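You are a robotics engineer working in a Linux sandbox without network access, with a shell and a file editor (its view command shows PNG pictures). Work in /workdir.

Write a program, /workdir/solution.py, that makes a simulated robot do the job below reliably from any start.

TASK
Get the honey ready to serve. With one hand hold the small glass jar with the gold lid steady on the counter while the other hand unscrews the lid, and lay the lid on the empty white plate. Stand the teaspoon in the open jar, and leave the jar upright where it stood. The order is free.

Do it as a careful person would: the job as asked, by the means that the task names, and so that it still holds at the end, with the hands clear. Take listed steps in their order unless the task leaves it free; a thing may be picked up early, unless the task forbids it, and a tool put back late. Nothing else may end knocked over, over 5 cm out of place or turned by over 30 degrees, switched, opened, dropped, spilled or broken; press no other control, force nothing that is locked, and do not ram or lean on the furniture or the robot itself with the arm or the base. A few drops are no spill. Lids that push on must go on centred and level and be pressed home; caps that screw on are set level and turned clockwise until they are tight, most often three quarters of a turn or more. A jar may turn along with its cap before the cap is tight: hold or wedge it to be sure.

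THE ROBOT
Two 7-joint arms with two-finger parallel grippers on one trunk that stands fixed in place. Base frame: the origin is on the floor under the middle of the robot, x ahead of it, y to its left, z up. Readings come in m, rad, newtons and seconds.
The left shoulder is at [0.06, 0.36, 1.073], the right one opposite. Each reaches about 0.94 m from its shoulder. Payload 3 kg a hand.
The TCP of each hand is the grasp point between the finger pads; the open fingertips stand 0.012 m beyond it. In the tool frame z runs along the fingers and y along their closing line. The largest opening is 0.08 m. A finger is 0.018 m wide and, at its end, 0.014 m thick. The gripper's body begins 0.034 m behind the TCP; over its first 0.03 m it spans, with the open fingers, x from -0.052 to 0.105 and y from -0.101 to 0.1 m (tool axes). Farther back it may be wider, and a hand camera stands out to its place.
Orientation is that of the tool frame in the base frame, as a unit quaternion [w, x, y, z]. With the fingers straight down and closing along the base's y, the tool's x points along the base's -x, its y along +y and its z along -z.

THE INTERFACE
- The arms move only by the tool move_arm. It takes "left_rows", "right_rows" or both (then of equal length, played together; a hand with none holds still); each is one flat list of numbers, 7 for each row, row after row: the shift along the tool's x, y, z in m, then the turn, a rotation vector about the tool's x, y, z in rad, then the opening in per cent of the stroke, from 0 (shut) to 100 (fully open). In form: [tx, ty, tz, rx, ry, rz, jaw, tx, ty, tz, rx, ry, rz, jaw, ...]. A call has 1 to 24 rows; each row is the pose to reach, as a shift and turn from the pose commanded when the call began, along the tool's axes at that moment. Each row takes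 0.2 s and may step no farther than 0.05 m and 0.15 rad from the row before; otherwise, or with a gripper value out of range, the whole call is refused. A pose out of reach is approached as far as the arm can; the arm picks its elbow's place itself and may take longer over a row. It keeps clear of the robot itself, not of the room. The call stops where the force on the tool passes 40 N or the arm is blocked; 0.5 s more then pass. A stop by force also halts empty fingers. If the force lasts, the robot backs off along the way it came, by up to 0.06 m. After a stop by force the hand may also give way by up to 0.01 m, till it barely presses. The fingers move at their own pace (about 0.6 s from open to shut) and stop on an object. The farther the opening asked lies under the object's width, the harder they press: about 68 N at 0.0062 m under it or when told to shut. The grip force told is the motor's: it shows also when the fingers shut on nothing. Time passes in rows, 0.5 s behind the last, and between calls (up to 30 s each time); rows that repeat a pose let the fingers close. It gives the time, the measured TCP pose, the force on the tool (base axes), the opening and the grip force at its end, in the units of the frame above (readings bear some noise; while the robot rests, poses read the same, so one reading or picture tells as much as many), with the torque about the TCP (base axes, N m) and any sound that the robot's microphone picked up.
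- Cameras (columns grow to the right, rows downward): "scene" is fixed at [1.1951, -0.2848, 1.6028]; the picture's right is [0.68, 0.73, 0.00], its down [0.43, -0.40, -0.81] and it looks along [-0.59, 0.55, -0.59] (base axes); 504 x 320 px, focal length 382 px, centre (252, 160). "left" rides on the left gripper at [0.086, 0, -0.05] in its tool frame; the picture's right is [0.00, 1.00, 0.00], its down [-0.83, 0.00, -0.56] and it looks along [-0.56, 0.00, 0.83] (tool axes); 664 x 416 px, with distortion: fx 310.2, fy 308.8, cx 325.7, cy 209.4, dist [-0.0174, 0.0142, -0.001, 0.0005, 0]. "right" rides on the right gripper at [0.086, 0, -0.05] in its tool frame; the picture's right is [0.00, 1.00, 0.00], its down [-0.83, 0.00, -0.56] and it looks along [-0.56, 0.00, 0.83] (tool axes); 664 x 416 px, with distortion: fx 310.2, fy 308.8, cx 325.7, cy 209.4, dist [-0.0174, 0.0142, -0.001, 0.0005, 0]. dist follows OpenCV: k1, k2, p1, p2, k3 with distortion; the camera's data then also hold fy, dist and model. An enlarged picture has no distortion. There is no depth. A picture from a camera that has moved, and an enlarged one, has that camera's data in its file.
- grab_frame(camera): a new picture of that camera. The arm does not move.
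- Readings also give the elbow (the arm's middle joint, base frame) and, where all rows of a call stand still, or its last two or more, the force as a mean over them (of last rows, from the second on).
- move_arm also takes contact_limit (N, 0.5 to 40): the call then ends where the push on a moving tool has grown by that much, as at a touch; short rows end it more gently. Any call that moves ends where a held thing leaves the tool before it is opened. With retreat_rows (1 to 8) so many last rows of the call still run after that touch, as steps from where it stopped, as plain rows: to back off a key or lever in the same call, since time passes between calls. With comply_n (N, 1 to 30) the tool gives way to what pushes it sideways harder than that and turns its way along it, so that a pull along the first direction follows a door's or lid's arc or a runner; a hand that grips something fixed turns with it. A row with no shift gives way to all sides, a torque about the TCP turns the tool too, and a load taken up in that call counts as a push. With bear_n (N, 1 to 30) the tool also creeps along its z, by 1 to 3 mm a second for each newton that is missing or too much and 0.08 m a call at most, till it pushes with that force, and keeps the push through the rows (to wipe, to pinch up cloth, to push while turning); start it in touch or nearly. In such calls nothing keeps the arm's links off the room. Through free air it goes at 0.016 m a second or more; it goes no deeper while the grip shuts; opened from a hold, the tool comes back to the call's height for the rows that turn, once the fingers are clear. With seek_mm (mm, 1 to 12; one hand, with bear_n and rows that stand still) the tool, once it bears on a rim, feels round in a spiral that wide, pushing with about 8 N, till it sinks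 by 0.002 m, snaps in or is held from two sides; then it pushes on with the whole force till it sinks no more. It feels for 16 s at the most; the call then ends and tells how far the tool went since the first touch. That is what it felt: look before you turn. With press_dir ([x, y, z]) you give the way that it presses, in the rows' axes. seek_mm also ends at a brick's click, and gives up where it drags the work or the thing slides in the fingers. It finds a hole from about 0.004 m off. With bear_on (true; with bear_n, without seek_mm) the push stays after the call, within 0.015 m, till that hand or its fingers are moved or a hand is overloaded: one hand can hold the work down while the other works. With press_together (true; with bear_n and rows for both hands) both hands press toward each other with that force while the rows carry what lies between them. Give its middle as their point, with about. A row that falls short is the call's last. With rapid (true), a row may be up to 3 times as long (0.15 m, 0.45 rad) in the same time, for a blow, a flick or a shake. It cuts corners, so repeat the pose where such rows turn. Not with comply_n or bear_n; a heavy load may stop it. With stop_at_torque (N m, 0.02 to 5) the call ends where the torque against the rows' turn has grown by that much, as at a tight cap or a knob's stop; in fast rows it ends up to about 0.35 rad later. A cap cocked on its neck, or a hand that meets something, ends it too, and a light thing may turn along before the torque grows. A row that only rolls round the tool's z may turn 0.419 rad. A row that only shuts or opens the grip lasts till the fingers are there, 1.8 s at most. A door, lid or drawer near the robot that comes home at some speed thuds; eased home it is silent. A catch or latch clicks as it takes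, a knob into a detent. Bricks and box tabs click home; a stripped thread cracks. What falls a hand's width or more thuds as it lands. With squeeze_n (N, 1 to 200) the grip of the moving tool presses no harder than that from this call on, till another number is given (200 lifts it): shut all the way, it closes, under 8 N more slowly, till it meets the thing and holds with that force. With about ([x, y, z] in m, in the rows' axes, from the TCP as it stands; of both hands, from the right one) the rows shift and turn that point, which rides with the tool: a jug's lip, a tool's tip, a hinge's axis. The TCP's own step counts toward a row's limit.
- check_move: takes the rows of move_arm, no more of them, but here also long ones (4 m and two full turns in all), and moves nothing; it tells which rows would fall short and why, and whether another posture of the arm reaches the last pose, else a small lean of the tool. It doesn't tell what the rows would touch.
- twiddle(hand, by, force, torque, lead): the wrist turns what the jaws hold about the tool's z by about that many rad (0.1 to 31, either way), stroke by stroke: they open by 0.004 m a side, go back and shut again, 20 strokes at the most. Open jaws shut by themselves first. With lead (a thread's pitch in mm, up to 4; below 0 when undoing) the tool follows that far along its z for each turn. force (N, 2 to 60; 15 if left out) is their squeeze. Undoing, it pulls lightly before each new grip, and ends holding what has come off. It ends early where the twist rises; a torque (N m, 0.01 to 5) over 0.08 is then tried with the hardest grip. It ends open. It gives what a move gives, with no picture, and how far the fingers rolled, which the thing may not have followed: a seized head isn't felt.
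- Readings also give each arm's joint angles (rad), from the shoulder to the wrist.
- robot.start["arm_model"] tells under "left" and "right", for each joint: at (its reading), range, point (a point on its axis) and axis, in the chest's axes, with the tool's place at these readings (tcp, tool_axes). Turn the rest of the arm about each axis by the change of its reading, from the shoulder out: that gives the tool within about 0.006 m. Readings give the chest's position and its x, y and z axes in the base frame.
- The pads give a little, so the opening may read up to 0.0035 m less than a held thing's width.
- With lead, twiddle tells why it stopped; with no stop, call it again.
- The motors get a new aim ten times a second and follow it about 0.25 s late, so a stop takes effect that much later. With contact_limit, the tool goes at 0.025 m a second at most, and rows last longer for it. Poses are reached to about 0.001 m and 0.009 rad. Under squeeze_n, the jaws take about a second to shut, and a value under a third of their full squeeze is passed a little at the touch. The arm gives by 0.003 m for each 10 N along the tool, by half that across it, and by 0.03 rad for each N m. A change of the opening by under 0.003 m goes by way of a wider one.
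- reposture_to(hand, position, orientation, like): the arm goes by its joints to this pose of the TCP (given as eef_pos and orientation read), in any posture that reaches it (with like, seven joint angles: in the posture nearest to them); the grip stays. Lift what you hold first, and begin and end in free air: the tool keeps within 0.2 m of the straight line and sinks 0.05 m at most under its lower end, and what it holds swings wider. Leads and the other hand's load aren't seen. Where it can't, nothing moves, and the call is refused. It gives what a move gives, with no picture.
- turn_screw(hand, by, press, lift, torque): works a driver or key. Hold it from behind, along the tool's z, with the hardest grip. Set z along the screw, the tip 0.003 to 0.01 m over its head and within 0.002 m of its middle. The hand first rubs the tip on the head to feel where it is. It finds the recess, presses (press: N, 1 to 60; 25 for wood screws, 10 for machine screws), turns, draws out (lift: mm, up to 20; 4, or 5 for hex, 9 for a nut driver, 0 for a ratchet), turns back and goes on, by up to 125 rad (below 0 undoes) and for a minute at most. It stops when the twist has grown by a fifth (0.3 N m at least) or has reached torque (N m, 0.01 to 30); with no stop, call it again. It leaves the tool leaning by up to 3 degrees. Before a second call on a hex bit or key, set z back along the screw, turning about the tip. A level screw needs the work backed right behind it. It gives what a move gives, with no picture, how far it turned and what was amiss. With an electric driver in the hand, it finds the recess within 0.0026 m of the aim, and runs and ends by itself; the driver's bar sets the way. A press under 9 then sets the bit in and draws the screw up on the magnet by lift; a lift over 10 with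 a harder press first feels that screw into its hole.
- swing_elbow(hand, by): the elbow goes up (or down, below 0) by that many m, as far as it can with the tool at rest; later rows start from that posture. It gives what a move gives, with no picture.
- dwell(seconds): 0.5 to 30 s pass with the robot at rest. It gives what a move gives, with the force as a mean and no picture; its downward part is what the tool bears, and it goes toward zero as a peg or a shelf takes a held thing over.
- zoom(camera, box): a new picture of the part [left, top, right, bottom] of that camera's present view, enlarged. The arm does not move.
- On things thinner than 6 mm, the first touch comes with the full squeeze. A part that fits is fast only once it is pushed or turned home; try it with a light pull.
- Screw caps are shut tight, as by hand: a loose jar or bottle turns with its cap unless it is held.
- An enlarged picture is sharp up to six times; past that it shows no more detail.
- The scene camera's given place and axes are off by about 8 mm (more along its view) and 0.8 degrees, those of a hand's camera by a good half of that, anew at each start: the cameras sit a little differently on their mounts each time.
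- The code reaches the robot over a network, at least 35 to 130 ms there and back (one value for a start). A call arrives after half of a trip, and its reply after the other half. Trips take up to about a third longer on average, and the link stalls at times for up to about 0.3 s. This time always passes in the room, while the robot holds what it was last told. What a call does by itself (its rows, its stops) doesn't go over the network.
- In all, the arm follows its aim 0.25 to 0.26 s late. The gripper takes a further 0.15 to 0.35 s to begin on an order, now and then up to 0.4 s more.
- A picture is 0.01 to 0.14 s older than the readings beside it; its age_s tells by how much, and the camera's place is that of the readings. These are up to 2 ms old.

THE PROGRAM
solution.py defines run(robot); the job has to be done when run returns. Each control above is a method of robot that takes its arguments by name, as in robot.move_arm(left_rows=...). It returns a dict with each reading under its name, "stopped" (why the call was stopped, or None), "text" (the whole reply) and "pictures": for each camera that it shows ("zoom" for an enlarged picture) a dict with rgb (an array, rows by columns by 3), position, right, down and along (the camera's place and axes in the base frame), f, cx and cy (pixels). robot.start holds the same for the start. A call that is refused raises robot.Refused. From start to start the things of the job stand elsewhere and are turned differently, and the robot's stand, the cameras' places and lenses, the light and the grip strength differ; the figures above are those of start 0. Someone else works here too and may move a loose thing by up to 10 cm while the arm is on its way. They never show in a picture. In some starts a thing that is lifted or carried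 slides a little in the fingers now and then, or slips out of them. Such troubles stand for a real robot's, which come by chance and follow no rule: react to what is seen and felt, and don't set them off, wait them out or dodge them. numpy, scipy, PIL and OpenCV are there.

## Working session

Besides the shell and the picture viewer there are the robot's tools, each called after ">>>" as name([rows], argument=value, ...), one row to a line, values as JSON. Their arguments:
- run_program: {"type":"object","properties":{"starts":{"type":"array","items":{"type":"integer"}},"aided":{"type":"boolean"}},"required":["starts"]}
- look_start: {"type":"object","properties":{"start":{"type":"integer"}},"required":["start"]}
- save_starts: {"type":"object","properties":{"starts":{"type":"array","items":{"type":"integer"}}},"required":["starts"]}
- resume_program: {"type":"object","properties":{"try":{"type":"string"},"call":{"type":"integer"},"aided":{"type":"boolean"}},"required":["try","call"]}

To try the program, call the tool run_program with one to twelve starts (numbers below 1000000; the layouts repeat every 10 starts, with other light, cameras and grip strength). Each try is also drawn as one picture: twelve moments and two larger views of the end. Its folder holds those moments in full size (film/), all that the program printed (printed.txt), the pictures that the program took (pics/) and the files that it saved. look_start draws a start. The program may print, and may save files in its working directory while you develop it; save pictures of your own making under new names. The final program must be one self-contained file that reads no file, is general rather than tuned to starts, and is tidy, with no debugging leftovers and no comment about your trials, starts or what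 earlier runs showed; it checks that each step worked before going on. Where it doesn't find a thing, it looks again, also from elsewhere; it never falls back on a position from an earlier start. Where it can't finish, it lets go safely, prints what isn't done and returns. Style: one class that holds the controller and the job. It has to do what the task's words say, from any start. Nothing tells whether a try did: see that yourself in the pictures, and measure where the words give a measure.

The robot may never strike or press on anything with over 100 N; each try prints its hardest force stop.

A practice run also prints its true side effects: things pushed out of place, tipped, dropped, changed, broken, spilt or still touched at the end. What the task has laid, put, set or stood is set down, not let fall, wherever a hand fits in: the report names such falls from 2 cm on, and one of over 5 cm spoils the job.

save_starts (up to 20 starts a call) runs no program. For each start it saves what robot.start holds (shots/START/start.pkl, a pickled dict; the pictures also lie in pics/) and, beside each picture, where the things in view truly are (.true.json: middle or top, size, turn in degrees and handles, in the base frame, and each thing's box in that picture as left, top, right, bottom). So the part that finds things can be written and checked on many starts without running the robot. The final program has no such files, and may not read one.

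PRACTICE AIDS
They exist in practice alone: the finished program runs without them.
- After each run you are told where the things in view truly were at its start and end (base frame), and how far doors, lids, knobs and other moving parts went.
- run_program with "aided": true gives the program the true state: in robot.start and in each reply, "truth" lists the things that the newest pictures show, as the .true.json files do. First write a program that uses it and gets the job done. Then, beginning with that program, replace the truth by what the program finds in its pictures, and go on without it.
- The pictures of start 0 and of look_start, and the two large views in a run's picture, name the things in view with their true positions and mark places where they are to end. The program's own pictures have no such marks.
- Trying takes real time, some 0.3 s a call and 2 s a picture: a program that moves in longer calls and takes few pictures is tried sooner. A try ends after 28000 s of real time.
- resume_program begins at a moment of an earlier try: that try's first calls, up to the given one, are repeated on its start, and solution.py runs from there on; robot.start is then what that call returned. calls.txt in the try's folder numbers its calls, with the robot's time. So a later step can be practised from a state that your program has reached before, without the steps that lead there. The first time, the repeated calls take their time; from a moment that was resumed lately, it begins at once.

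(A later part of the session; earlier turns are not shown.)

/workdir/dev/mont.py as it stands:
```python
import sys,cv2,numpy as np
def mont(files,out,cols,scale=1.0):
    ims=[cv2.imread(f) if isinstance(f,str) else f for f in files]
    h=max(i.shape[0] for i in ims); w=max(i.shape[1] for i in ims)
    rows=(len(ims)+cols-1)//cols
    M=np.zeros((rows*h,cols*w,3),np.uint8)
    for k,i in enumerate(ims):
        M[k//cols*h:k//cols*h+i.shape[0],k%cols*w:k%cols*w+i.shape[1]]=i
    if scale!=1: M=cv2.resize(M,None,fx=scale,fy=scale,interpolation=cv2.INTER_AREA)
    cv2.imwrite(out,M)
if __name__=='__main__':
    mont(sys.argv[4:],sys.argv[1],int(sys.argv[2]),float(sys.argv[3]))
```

View /workdir/dev/m_scene.png

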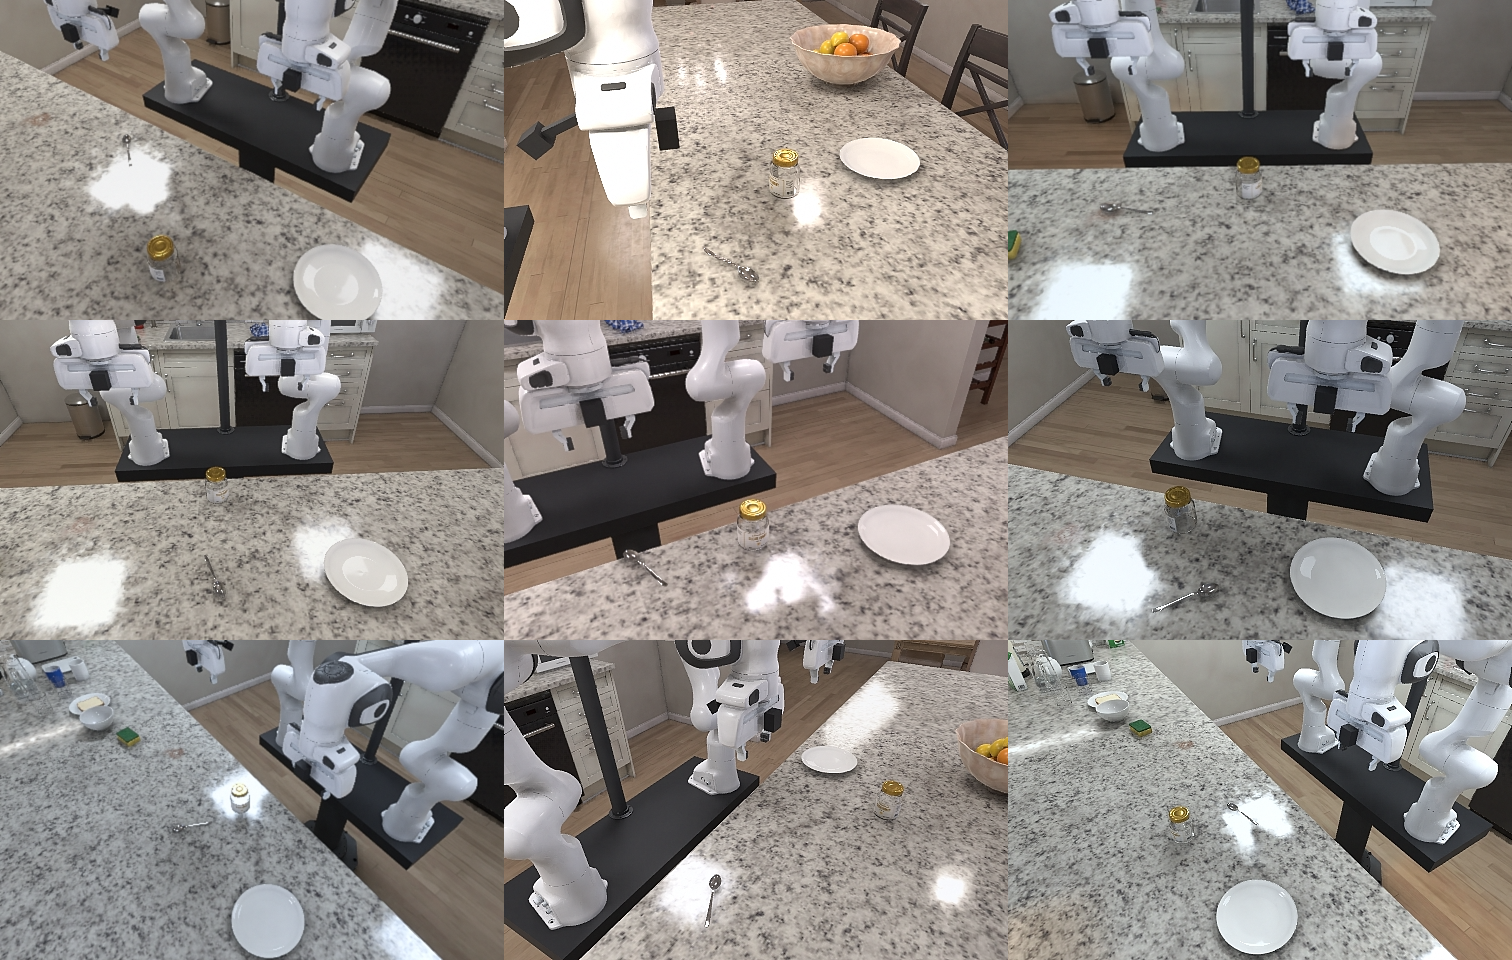

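View /workdir/dev/m_left.png

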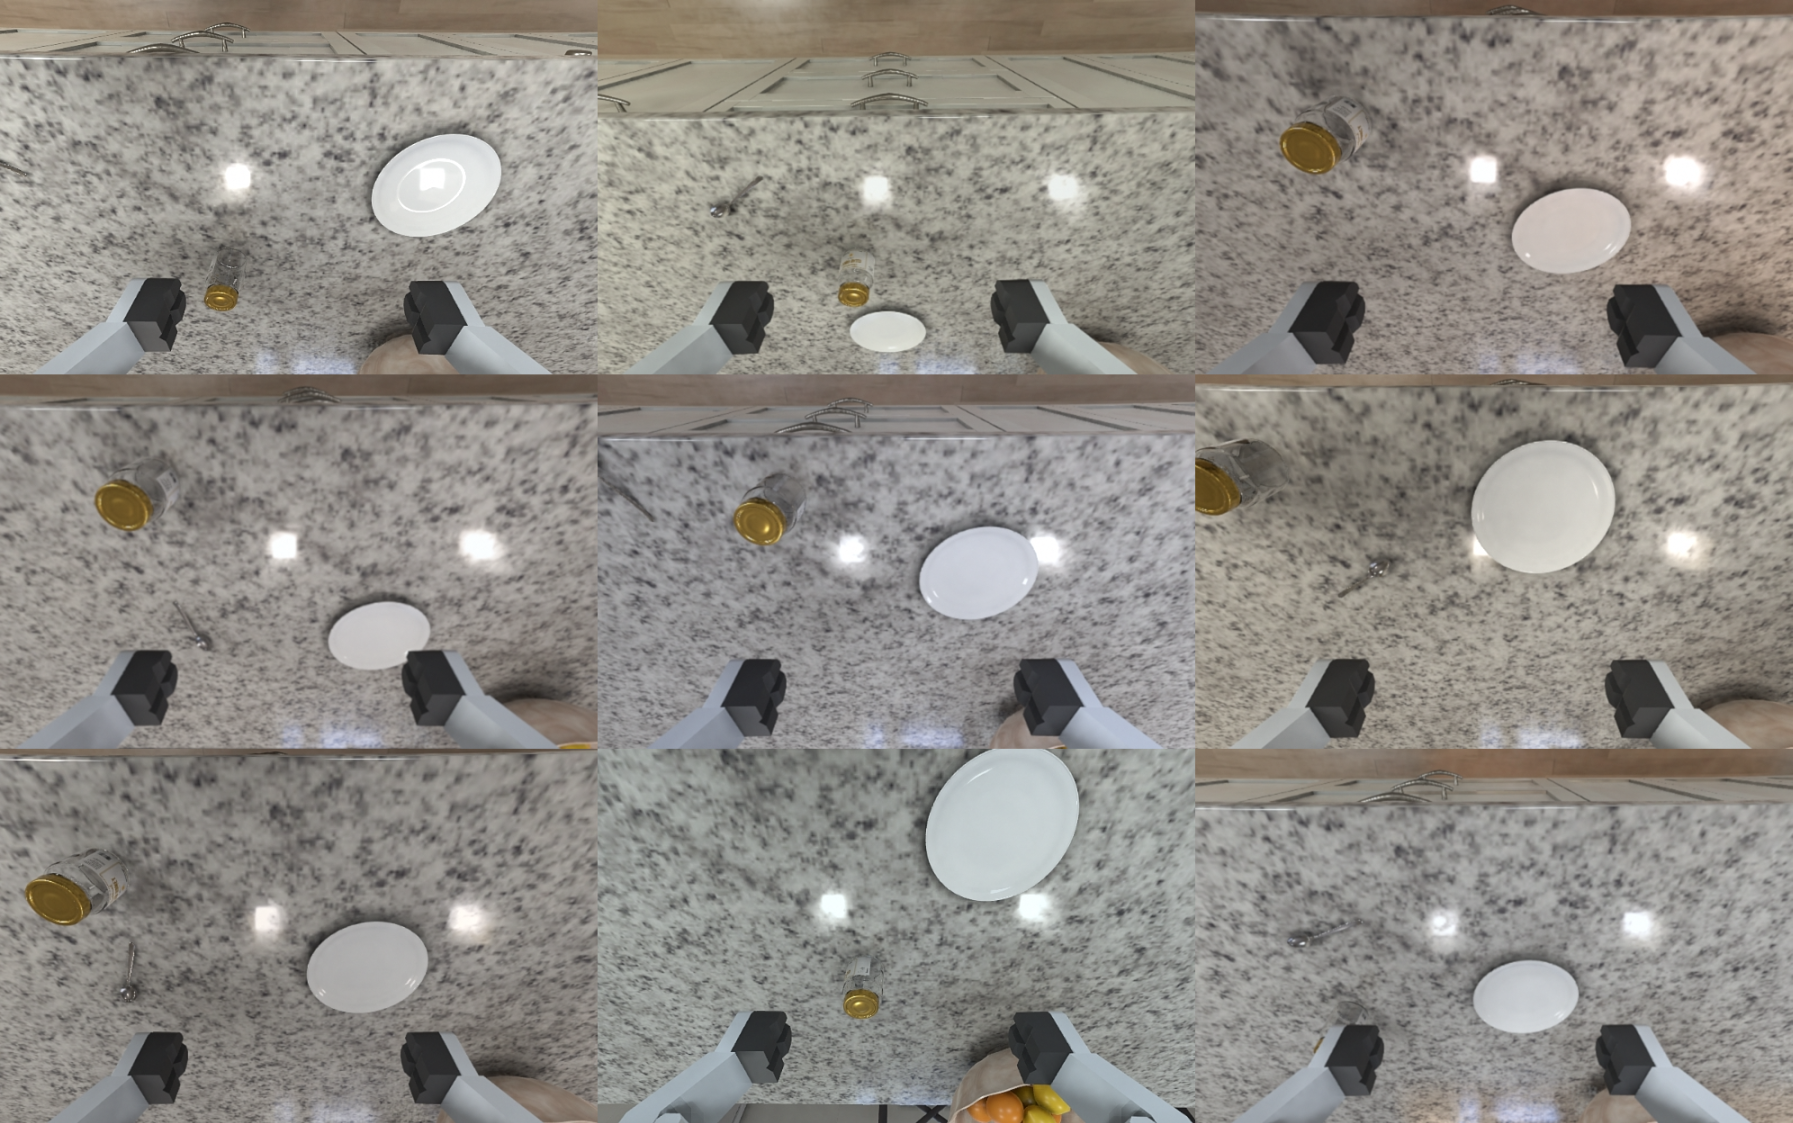

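View /workdir/dev/m_right.png

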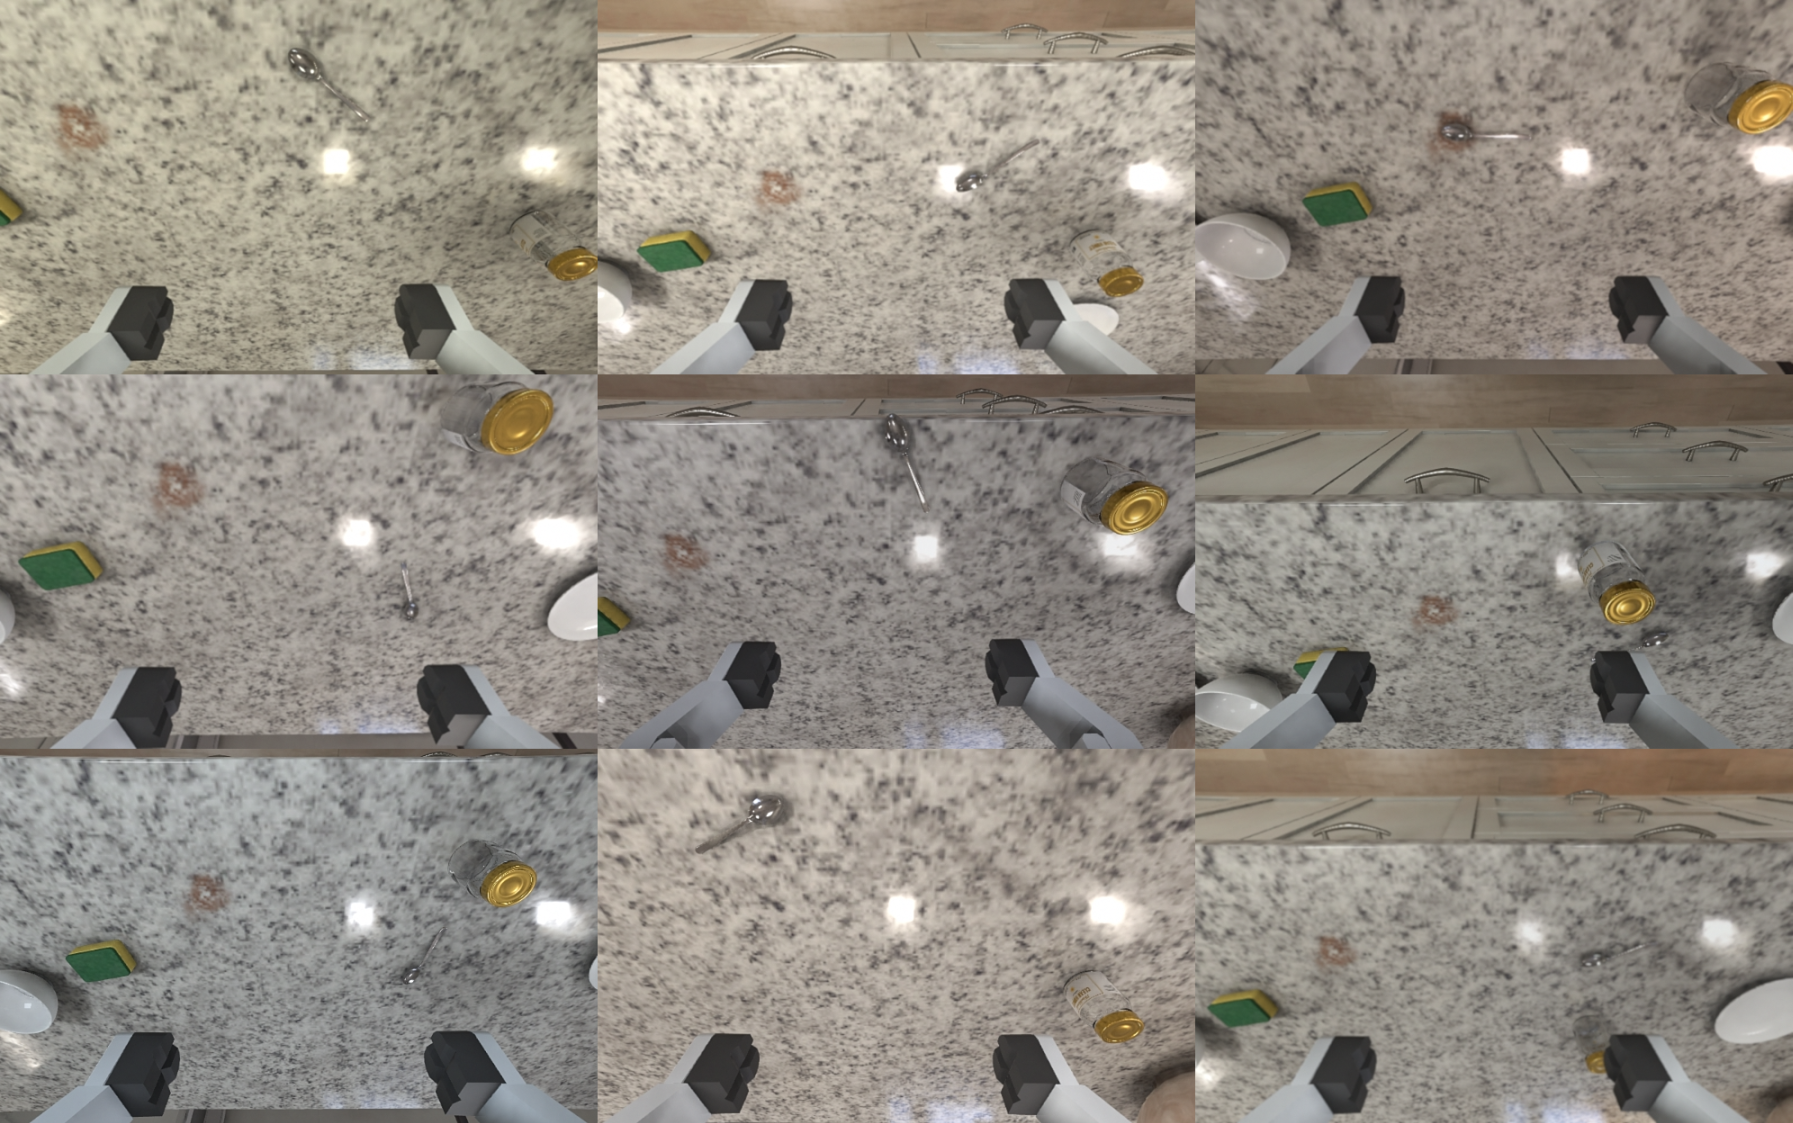

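```bash
cd /workdir; cat > solution.py <<'E'
import numpy as np, os, time, sys
from scipy.spatial.transform import Rotation as Rot

def pose(r,h):
    q=r[h+'_orientation']
    return np.array(r[h+'_eef_pos']), Rot.from_quat([q[1],q[2],q[3],q[0]])
def rows_to(r,h,p,R,jaw=100):
    p0,R0=pose(r,h)
    d=R0.inv().apply(np.array(p)-p0); w=(R0.inv()*R).as_rotvec()
    n=int(max(1,np.ceil(np.linalg.norm(d)/0.04),np.ceil(np.linalg.norm(w)/0.13)))
    return [float(v) for k in range(1,n+1) for v in (*(d*k/n),*(w*k/n),jaw)]
def frame(z,xh):
    z=np.array(z,float);z/=np.linalg.norm(z)
    x=np.array(xh,float);x-=z*(x@z);x/=np.linalg.norm(x)
    return Rot.from_matrix(np.c_[x,np.cross(z,x),z])
def show(tag,r):
    print('=====',tag,[k for k in r], {c:p['rgb'].shape for c,p in r.get('pictures',{}).items()})
    print(r['text'])
def run(robot):
    print(os.getcwd(), os.listdir('.'), os.path.exists('/workdir/dev'), sys.version, os.cpu_count())
    print([a for a in dir(robot) if not a.startswith('_')])
    r=robot.start
    z=robot.zoom(camera='scene',box=[0,0,160,160]); show('zoom',z)
    print({k:v for k,v in z['pictures']['zoom'].items() if k!='rgb'})
    z=robot.zoom(camera='right',box=[345,185,455,270]); 
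    print({k:v for k,v in z['pictures']['zoom'].items() if k!='rgb'})
    z=robot.zoom(camera='right',box=[490,150,640,270]); 
    z=robot.zoom(camera='right',box=[0,0,664,416]); 
    print({k:v for k,v in z['pictures']['zoom'].items() if k!='rgb'}, z['pictures']['zoom']['rgb'].shape)
    z=robot.zoom(camera='right',box=[200,100,532,308]); 
    z=robot.zoom(camera='scene',box=[190,145,262,215]); 
    g=robot.grab_frame(camera='left'); show('grab',g)
    c=robot.check_move(left_rows=rows_to(r,'left',[0.6,0.3,1.2],frame([0,0,-1],[-1,0,0]))); show('check',c)
    c=robot.check_move(left_rows=[-0.5,0,0.2,0,0,0,100]); show('check',c)
    c=robot.check_move(left_rows=[0,-0.44,0.08,0,0,0,100]); show('check',c)
    t=time.time()
    r=robot.move_arm(left_rows=rows_to(r,'left',[0.6,0.36,1.2],frame([0,0,-1],[-1,0,0]))); show('move',r); print(time.time()-t)
    d=robot.dwell(seconds=0.5); show('dwell',d)
    R=frame([0.5,-1,-0.1],[0,0,1]); q=R.as_quat()
    try:
        r=robot.reposture_to(hand='left',position=[0.6,0.25,1.2],orientation=[q[3],q[0],q[1],q[2]]); show('repost',r)
    except robot.Refused as e: print('refused',e)
    g=robot.grab_frame(camera='left')
    g=robot.grab_frame(camera='scene')
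    z=robot.zoom(camera='scene',box=[150,0,400,160]); 
E
```

```text
(no output)
```

>>> run_program(starts=[0], aided=true)

```text
start 0: the program ran to its end; ended at 7 s after 16 calls; force stops 0; side effects: none; picture: runs/002_start0/film.png
truly, at the start (base frame, m): honey jar middle [0.588, 0.189, 0.973], turned 48.0 degrees; side plate middle [0.951, 0.407, 0.935], turned -27.0 degrees; teaspoon middle [0.651, 0.026, 0.932], turned 31.0 degrees; honey jar top [0.588, 0.189, 0.929], turned 48.0 degrees; lid middle [0.588, 0.189, 1.017], turned 48.0 degrees
truly, at the end (base frame, m): honey jar middle [0.588, 0.189, 0.973], turned 48.0 degrees; side plate middle [0.951, 0.407, 0.935], turned -27.0 degrees; teaspoon middle [0.651, 0.026, 0.932], turned 31.0 degrees; honey jar top [0.588, 0.189, 0.929], turned 48.0 degrees; lid middle [0.588, 0.189, 1.017], turned 48.0 degrees
st position: [-0.0004, 0.0001, 1.0729]
chest axes: [[1.0, 0.0, 0.0003], [0.0, 1.0, 0.0], [-0.0003, 0.0, 1.0]]
0.8634099960327148
===== dwell ['stopped', 'text', 't', 'left_eef_pos', 'left_orientation', 'left_ft_force', 'left_mean force', 'left_torque', 'left_gripper_width', 'left_gripper_force', 'left_joint angles', 'left_elbow', 'right_eef_pos', 'right_orientation', 'right_ft_force', 'right_mean force', 'right_torque', 'right_gripper_width', 'right_gripper_force', 'right_joint angles', 'right_elbow', 'chest position', 'chest axes', 'truth', 'pictures'] {}
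t: 4.0
left_eef_pos: [0.5991, 0.359, 1.1993]
left_orientation: [0.0, 0.0, 1.0, 0.0]
left_ft_force: [-0.3, 0.0, -0.1]
left_mean force: [-0.08, -0.01, -0.01]
left_torque: [0.01, 0.01, 0.0]
left_gripper_width: 0.0801
left_gripper_force: 0.1
left_joint angles: [0.066, -0.075, -0.061, 1.827, -0.005, 1.389, 0.005]
left_elbow: [0.1191, 0.3607, 1.3948]
right_eef_pos: [0.4786, -0.0795, 1.2164]
right_orientation: [0.0, 0.0, 1.0, 0.0]
right_ft_force: [0.0, 0.0, -0.7]
right_mean force: [0.04, 0.13, -0.15]
right_torque: [0.0, -0.02, -0.03]
right_gripper_width: 0.0801
right_gripper_force: 0.1
right_joint angles: [0.471, -0.183, 0.108, 1.902, 0.019, 1.422, 0.574]
right_elbow: [0.0746, -0.3407, 1.3977]
chest position: [-0.0001, 0.0001, 1.0729]
chest axes: [[1.0, 0.0, 0.0], [0.0, 1.0, 0.0], [0.0, 0.0, 1.0]]
===== repost ['stopped', 'text', 't', 'left_eef_pos', 'left_orientation', 'left_ft_force', 'left_torque', 'left_gripper_width', 'left_gripper_force', 'left_joint angles', 'left_elbow', 'right_eef_pos', 'right_orientation', 'right_ft_force', 'right_torque', 'right_gripper_width', 'right_gripper_force', 'right_joint angles', 'right_elbow', 'chest position', 'chest axes', 'truth', 'pictures'] {}
t: 6.7
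left_eef_pos: [0.6004, 0.2501, 1.1998]
left_orientation: [0.356, 0.629, -0.387, 0.572]
left_ft_force: [0.1, -0.4, 0.3]
left_torque: [0.02, 0.0, -0.01]
left_gripper_width: 0.0801
left_gripper_force: 0.0
left_joint angles: [1.19, -0.541, -1.093, 2.339, 1.4, 0.757, 1.023]
left_elbow: [0.0789, 0.5099, 1.3651]
right_eef_pos: [0.4786, -0.0795, 1.2164]
right_orientation: [0.0, 0.0, 1.0, 0.0]
right_ft_force: [-0.2, -0.5, 0.2]
right_torque: [0.0, 0.04, 0.02]
right_gripper_width: 0.0801
right_gripper_force: 0.0
right_joint angles: [0.471, -0.183, 0.108, 1.902, 0.019, 1.422, 0.574]
right_elbow: [0.0746, -0.3407, 1.3977]
chest position: [-0.0, -0.0, 1.0729]
chest axes: [[1.0, 0.0, -0.0001], [0.0, 1.0, 0.0001], [0.0001, -0.0001, 1.0]]
```

```bash
cd /workdir; ls -R runs/002_start0; cat runs/002_start0/calls.txt; grep -v -E "^(right_|chest|left_(ft|tor|grip|elb))" runs/002_start0/printed.txt | cut -c1-900
```

```text
runs/002_start0:
calls.txt
film
film.png
pics
printed.txt
solution.py

runs/002_start0/film:
00_0s.png
01_0s.png
02_7s.png
03_7s.png
04_7s.png
05_7s.png
06_7s.png
07_7s.png
08_7s.png
09_7s.png
10_7s.png
11_7s.png

runs/002_start0/pics:
000_left.json
000_left.png
000_right.json
000_right.png
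000_scene.json
000_scene.png
001_zoom.json
001_zoom.png
002_zoom.json
002_zoom.png
003_zoom.json
003_zoom.png
004_zoom.json
004_zoom.png
005_zoom.json
005_zoom.png
006_zoom.json
006_zoom.png
007_left.json
007_left.png
015_left.json
015_left.png
016_scene.json
016_scene.png
017_zoom.json
017_zoom.png
1 0.1 s zoom
2 0.2 s zoom
3 0.4 s zoom
4 0.5 s zoom
5 0.7 s zoom
6 0.8 s zoom
7 1.1 s grab_frame
8 1.2 s check_move
9 1.3 s check_move
10 1.4 s check_move
11 2.8 s move_arm
12 4.0 s dwell
13 6.7 s reposture_to
14 6.8 s grab_frame
15 6.9 s grab_frame
16 7.0 s zoom
/workdir/runs/002_start0 ['.link', 'solution.py', 'printed.txt', 'pics'] True 3.13.15 (main, Aug  5 2026, 12:25:43) [GCC 15.3.0] 2
['Refused', 'start']
===== zoom ['stopped', 'text', '2.00 times; it has an f, cx and cy of its own', 'truth', 'pictures'] {'zoom': (320, 504, 3)}
2.00 times; it has an f, cx and cy of its own
{'position': array([ 1.1951, -0.2848,  1.6028]), 'right': array([0.6794, 0.7338, 0.    ]), 'down': array([ 0.4334, -0.4013, -0.8069]), 'along': array([-0.5921,  0.5482, -0.5907]), 'f': 762.9, 'cx': 504.0, 'cy': 320.0, 'age_s': 0.071}
{'position': array([ 0.3924, -0.0796,  1.2657]), 'right': array([1.e-03, 1.e+00, 2.e-04]), 'down': array([ 0.8273, -0.001 ,  0.5617]), 'along': array([ 5.617e-01, -5.000e-04, -8.273e-01]), 'f': 1502.5, 'cx': -28.8, 'cy': 118.7, 'age_s': 0.022}
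{'position': array([ 0.3925, -0.0796,  1.2657]), 'right': array([8.e-04, 1.e+00, 2.e-04]), 'down': array([ 8.272e-01, -8.000e-04,  5.619e-01]), 'along': array([ 5.619e-01, -4.000e-04, -8.272e-01]), 'f': 306.5, 'cx': 328.8, 'cy': 208.4, 'age_s': 0.049} (415, 664, 3)
===== grab ['stopped', 'text', 'taken', 'truth', 'pictures'] {'left': (416, 664, 3)}
taken
===== check ['stopped', 'text', 'every row is in reach', 'truth', 'pictures'] {}
every row is in reach
===== check ['stopped', 'text', 'left hand would fall short', 'truth', 'pictures'] {}
left hand would fall short: row 1 (row 1: the arm is stretched; short by 0.2 m and 0.0 rad; no clear posture reaches the last pose from here)
===== check ['stopped', 'text', 'left hand would fall short', 'truth', 'pictures'] {}
left hand would fall short: row 1 (row 1: the arm would meet the other arm; short by 0.101 m and 0.0 rad; no clear posture reaches the last pose from here)
===== move ['stopped', 'text', 't', 'left_eef_pos', 'left_orientation', 'left_ft_force', 'left_torque', 'left_gripper_width', 'left_gripper_force', 'left_joint angles', 'left_elbow', 'right_eef_pos', 'right_orientation', 'right_ft_force', 'right_torque', 'right_gripper_width', 'right_gripper_force', 'right_joint angles', 'right_elbow', "left joints allow a turn about the tool's z of", 'chest position', 'chest axes', 'truth', 'pictures'] {}
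t: 2.8
left_eef_pos: [0.5983, 0.3583, 1.1998]
left_orientation: [-0.002, 0.0, 1.0, 0.0]
left_joint angles: [0.066, -0.075, -0.061, 1.826, -0.005, 1.395, 0.007]
left joints allow a turn about the tool's z of: [3.665, -1.92]
0.8634099960327148
===== dwell ['stopped', 'text', 't', 'left_eef_pos', 'left_orientation', 'left_ft_force', 'left_mean force', 'left_torque', 'left_gripper_width', 'left_gripper_force', 'left_joint angles', 'left_elbow', 'right_eef_pos', 'right_orientation', 'right_ft_force', 'right_mean force', 'right_torque', 'right_gripper_width', 'right_gripper_force', 'right_joint angles', 'right_elbow', 'chest position', 'chest axes', 'truth', 'pictures'] {}
t: 4.0
left_eef_pos: [0.5991, 0.359, 1.1993]
left_orientation: [0.0, 0.0, 1.0, 0.0]
left_mean force: [-0.08, -0.01, -0.01]
left_joint angles: [0.066, -0.075, -0.061, 1.827, -0.005, 1.389, 0.005]
===== repost ['stopped', 'text', 't', 'left_eef_pos', 'left_orientation', 'left_ft_force', 'left_torque', 'left_gripper_width', 'left_gripper_force', 'left_joint angles', 'left_elbow', 'right_eef_pos', 'right_orientation', 'right_ft_force', 'right_torque', 'right_gripper_width', 'right_gripper_force', 'right_joint angles', 'right_elbow', 'chest position', 'chest axes', 'truth', 'pictures'] {}
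t: 6.7
left_eef_pos: [0.6004, 0.2501, 1.1998]
left_orientation: [0.356, 0.629, -0.387, 0.572]
left_joint angles: [1.19, -0.541, -1.093, 2.339, 1.4, 0.757, 1.023]
```

```bash
cd /workdir; P=runs/002_start0/pics; python3 dev/mont.py dev/m.png 3 1 $P/001_zoom.png $P/002_zoom.png $P/003_zoom.png $P/004_zoom.png $P/005_zoom.png $P/006_zoom.png $P/015_left.png $P/016_scene.png $P/017_zoom.png; for f in $P/00[1-6]_zoom.json; do cat $f; echo; done; file $P/*.png
```

```text
{"position": [1.1951, -0.2848, 1.6028], "right": [0.6794, 0.7338, 0.0], "down": [0.4334, -0.4013, -0.8069], "along": [-0.5921, 0.5482, -0.5907], "f": 762.9, "cx": 504.0, "cy": 320.0, "age_s": 0.071}
{"position": [0.3924, -0.0796, 1.2657], "right": [0.001, 1.0, 0.0002], "down": [0.8273, -0.001, 0.5617], "along": [0.5617, -0.0005, -0.8273], "f": 1502.5, "cx": -28.8, "cy": 118.7, "age_s": 0.022}
{"position": [0.3925, -0.0796, 1.2657], "right": [0.0009, 1.0, 0.0002], "down": [0.8272, -0.0009, 0.5618], "along": [0.5618, -0.0004, -0.8272], "f": 1062.6, "cx": -489.3, "cy": 204.6, "age_s": 0.029}
{"position": [0.3925, -0.0796, 1.2657], "right": [0.0008, 1.0, 0.0002], "down": [0.8272, -0.0008, 0.5619], "along": [0.5619, -0.0004, -0.8272], "f": 306.5, "cx": 328.8, "cy": 208.4, "age_s": 0.049}
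{"position": [0.3925, -0.0796, 1.2658], "right": [0.0008, 1.0, 0.0002], "down": [0.8271, -0.0008, 0.5619], "along": [0.5619, -0.0003, -0.8271], "f": 613.2, "cx": 251.9, "cy": 217.8, "age_s": 0.022}
{"position": [1.1951, -0.2848, 1.6028], "right": [0.6794, 0.7338, 0.0], "down": [0.4334, -0.4013, -0.8069], "along": [-0.5921, 0.5482, -0.5907], "f": 1743.9, "cx": 370.9, "cy": 68.6, "age_s": 0.055}bash: file: command not found
```

View /workdir/dev/m.png

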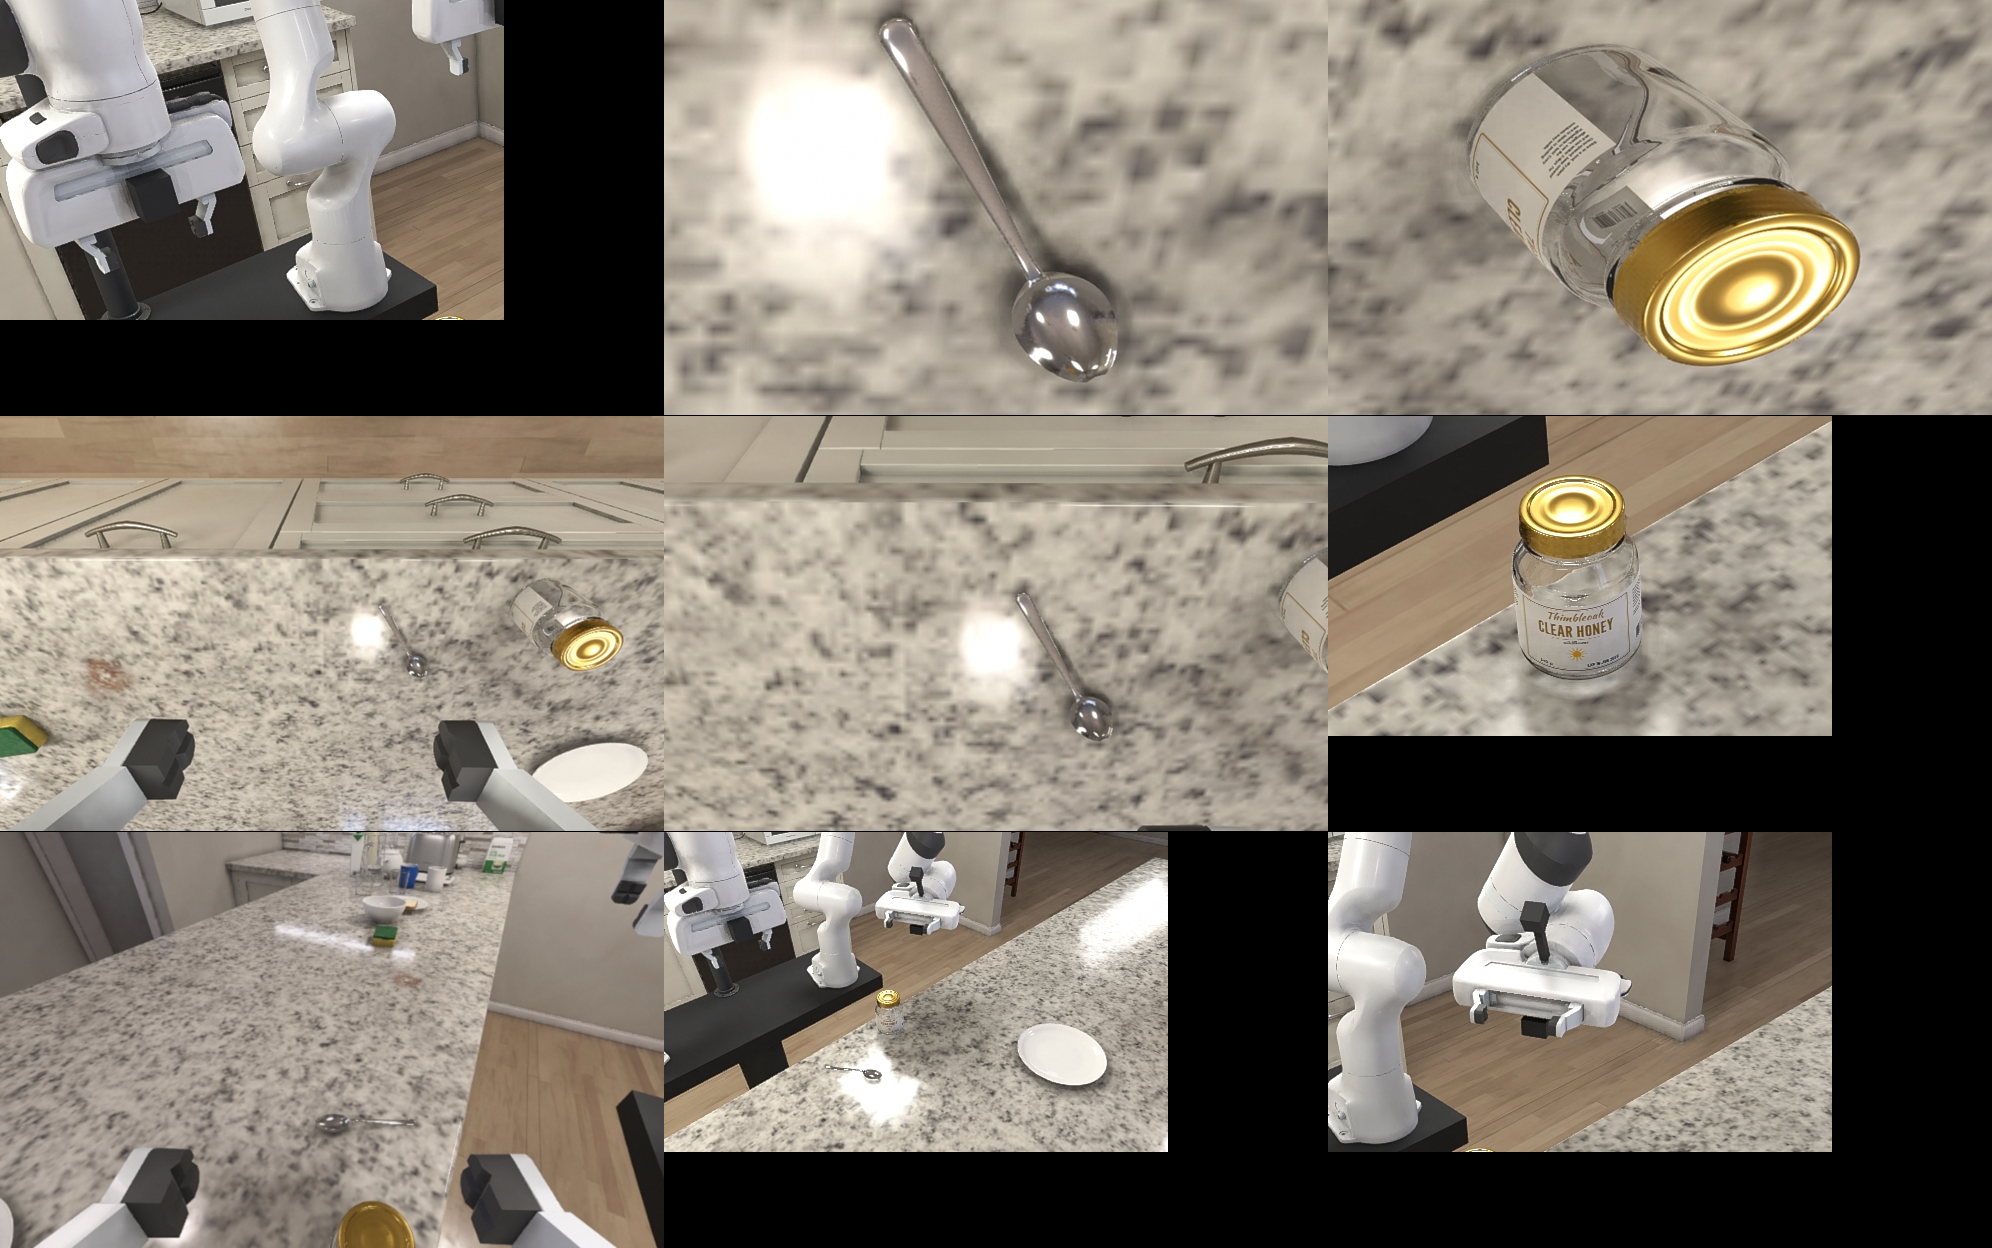

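View /workdir/runs/002_start0/film.png

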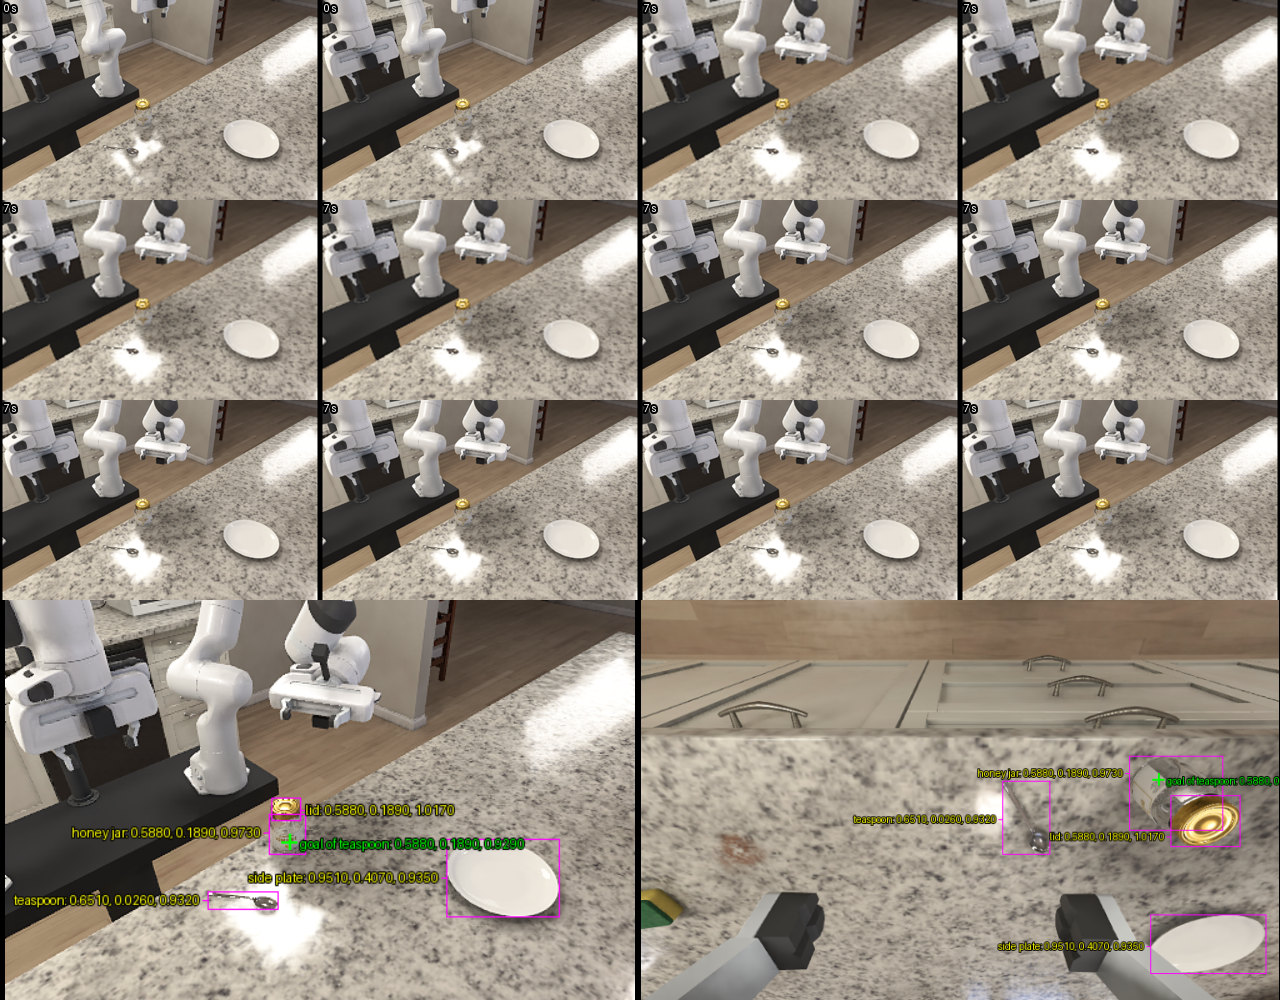

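```bash
cd /workdir; cat > dev/util.py <<'E'
import numpy as np, re
from scipy.spatial.transform import Rotation as Rot
def pose(r,h):
    q=r[h+'_orientation']
    return np.array(r[h+'_eef_pos']), Rot.from_quat([q[1],q[2],q[3],q[0]])
def rel(r,h,p,R,jaw=100):
    p0,R0=pose(r,h)
    return [float(v) for v in (*R0.inv().apply(np.array(p)-p0),*(R0.inv()*R).as_rotvec(),jaw)]
def rows_to(r,h,p,R,jaw=100,step=0.04,turn=0.13):
    a=np.array(rel(r,h,p,R,jaw)); d=a[:3]; w=a[3:6]
    n=int(max(1,np.ceil(np.linalg.norm(d)/step),np.ceil(np.linalg.norm(w)/turn)))
    return [float(v) for k in range(1,n+1) for v in (*(d*k/n),*(w*k/n),jaw)]
def frame(z,xh):
    z=np.array(z,float);z/=np.linalg.norm(z)
    x=np.array(xh,float);x-=z*(x@z);x/=np.linalg.norm(x)
    return Rot.from_matrix(np.c_[x,np.cross(z,x),z])
def aim(az,pitch,cam_up=True):
    az,pitch=np.radians([az,pitch])
    z=np.array([np.cos(az)*np.cos(pitch),np.sin(az)*np.cos(pitch),-np.sin(pitch)])
    x=np.array([np.cos(az)*np.sin(pitch),np.sin(az)*np.sin(pitch),np.cos(pitch)])
    return frame(z,x if cam_up else -x)
def quat(R):
    q=R.as_quat(); return [float(q[3]),float(q[0]),float(q[1]),float(q[2])]
E
cat > solution.py <<'E'
import sys; sys.path.insert(0,'/workdir/dev')
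from util import *
def run(robot):
    r=robot.start
    J=np.array([0.55,0.0,1.15])
    Rh=aim(70,0)
    r=robot.move_arm(left_rows=rows_to(r,'left',[0.5,0.3,1.35],aim(0,90,False)))
    r=robot.reposture_to(hand='right',position=list(J-0.005*Rh.apply([0,0,1])),orientation=quat(Rh))
    print(r['right_joint angles'],r['right_elbow'],r['right_eef_pos'])
    r=robot.move_arm(right_rows=[0,0,0,0,0,0,87]*3)
    for up in (False,True):
      for pitch in (90,75,60,45,30,15,0):
        if up and pitch>45: continue
        if not up and pitch<30: continue
        R=aim(-100,pitch,up)
        try: r=robot.reposture_to(hand='left',position=[0.55,0.25,1.3],orientation=quat(R))
        except robot.Refused as e: print('refused',pitch,up,e); continue
        print('pitch',pitch,'camup',up,r['left_joint angles'])
        for az in (-200,-170,-150,-130,-110,-90,-70,-50,-20):
            R=aim(az,pitch,up); T=J+[0,0,0.037]
            z=R.apply([0,0,1])
            rows=rel(r,'left',T-0.12*z+[0,0,0.03],R)+rel(r,'left',T,R)
            c=robot.check_move(left_rows=rows)
            print('    az',az,c['text'][:200].replace('left hand would fall short',''))
E
```

```text
(no output)
```

>>> run_program(starts=[0])

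```text
start 0: the program ran to its end; ended at 31 s after 93 calls; force stops 0; side effects: none; picture: runs/003_start0/film.png
truly, at the start (base frame, m): honey jar middle [0.588, 0.189, 0.973], turned 48.0 degrees; side plate middle [0.951, 0.407, 0.935], turned -27.0 degrees; teaspoon middle [0.651, 0.026, 0.932], turned 31.0 degrees; honey jar top [0.588, 0.189, 0.929], turned 48.0 degrees; lid middle [0.588, 0.189, 1.017], turned 48.0 degrees
truly, at the end (base frame, m): honey jar middle [0.588, 0.189, 0.973], turned 48.0 degrees; side plate middle [0.951, 0.407, 0.935], turned -27.0 degrees; teaspoon middle [0.651, 0.026, 0.932], turned 31.0 degrees; honey jar top [0.588, 0.189, 0.929], turned 48.0 degrees; lid middle [0.588, 0.189, 1.017], turned 48.0 degrees
s in reach
    az -50 every row is in reach
    az -20 : row 1, 2 (row 1: joint 7 at its end (1 is at the shoulder); short by 0.075 m and 0.454 rad; another posture of the arm reaches the last pose)
pitch 30 camup True [-0.197, -0.101, 0.038, 1.806, 0.995, 1.787, 1.279]
    az -200 : row 1, 2 (row 1: the arm is stretched; short by 0.16 m and 0.925 rad; no clear posture reaches the last pose from here)
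    az -170 : row 1, 2 (row 1: the arm is stretched; short by 0.099 m and 0.471 rad; no clear posture reaches the last pose from here; it does with the tool turned by [-0.262, -0.052, 0.
    az -150 : row 1, 2 (row 1: the arm is stretched; short by 0.044 m and 0.175 rad; another posture of the arm reaches the last pose)
    az -130 every row is in reach
    az -110 every row is in reach
    az -90 every row is in reach
    az -70 every row is in reach
    az -50 every row is in reach
    az -20 : row 1, 2 (row 1: joint 7 at its end (1 is at the shoulder); short by 0.058 m and 0.349 rad; another posture of the arm reaches the last pose)
pitch 15 camup True [-0.209, -0.072, 0.002, 1.883, 1.208, 1.864, 1.22]
    az -200 : row 1, 2 (row 1: the arm is stretched; short by 0.16 m and 0.89 rad; no clear posture reaches the last pose from here)
    az -170 : row 1, 2 (row 1: the arm is stretched; short by 0.096 m and 0.436 rad; no clear posture reaches the last pose from here; it does with the tool turned by [-0.14, -0.017, 0.5
    az -150 : row 1, 2 (row 1: the arm is stretched; short by 0.037 m and 0.14 rad; another posture of the arm reaches the last pose)
    az -130 every row is in reach
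    az -110 every row is in reach
    az -90 every row is in reach
    az -70 every row is in reach
    az -50 every row is in reach
    az -20 every row is in reach
pitch 0 camup True [-0.215, -0.037, -0.023, 1.969, 1.417, 1.958, 1.176]
    az -200 : row 1, 2 (row 1: the arm is stretched; short by 0.154 m and 0.838 rad; no clear posture reaches the last pose from here)
    az -170 : row 1, 2 (row 1: the arm is stretched; short by 0.089 m and 0.401 rad; no clear posture reaches the last pose from here; it does with the tool turned by [0.0, 0.0, 0.524] r
    az -150 : row 1 (row 1: the arm is stretched; short by 0.026 m and 0.105 rad; another posture of the arm reaches the last pose)
    az -130 every row is in reach
    az -110 every row is in reach
    az -90 every row is in reach
    az -70 every row is in reach
    az -50 every row is in reach
    az -20 every row is in reach
```

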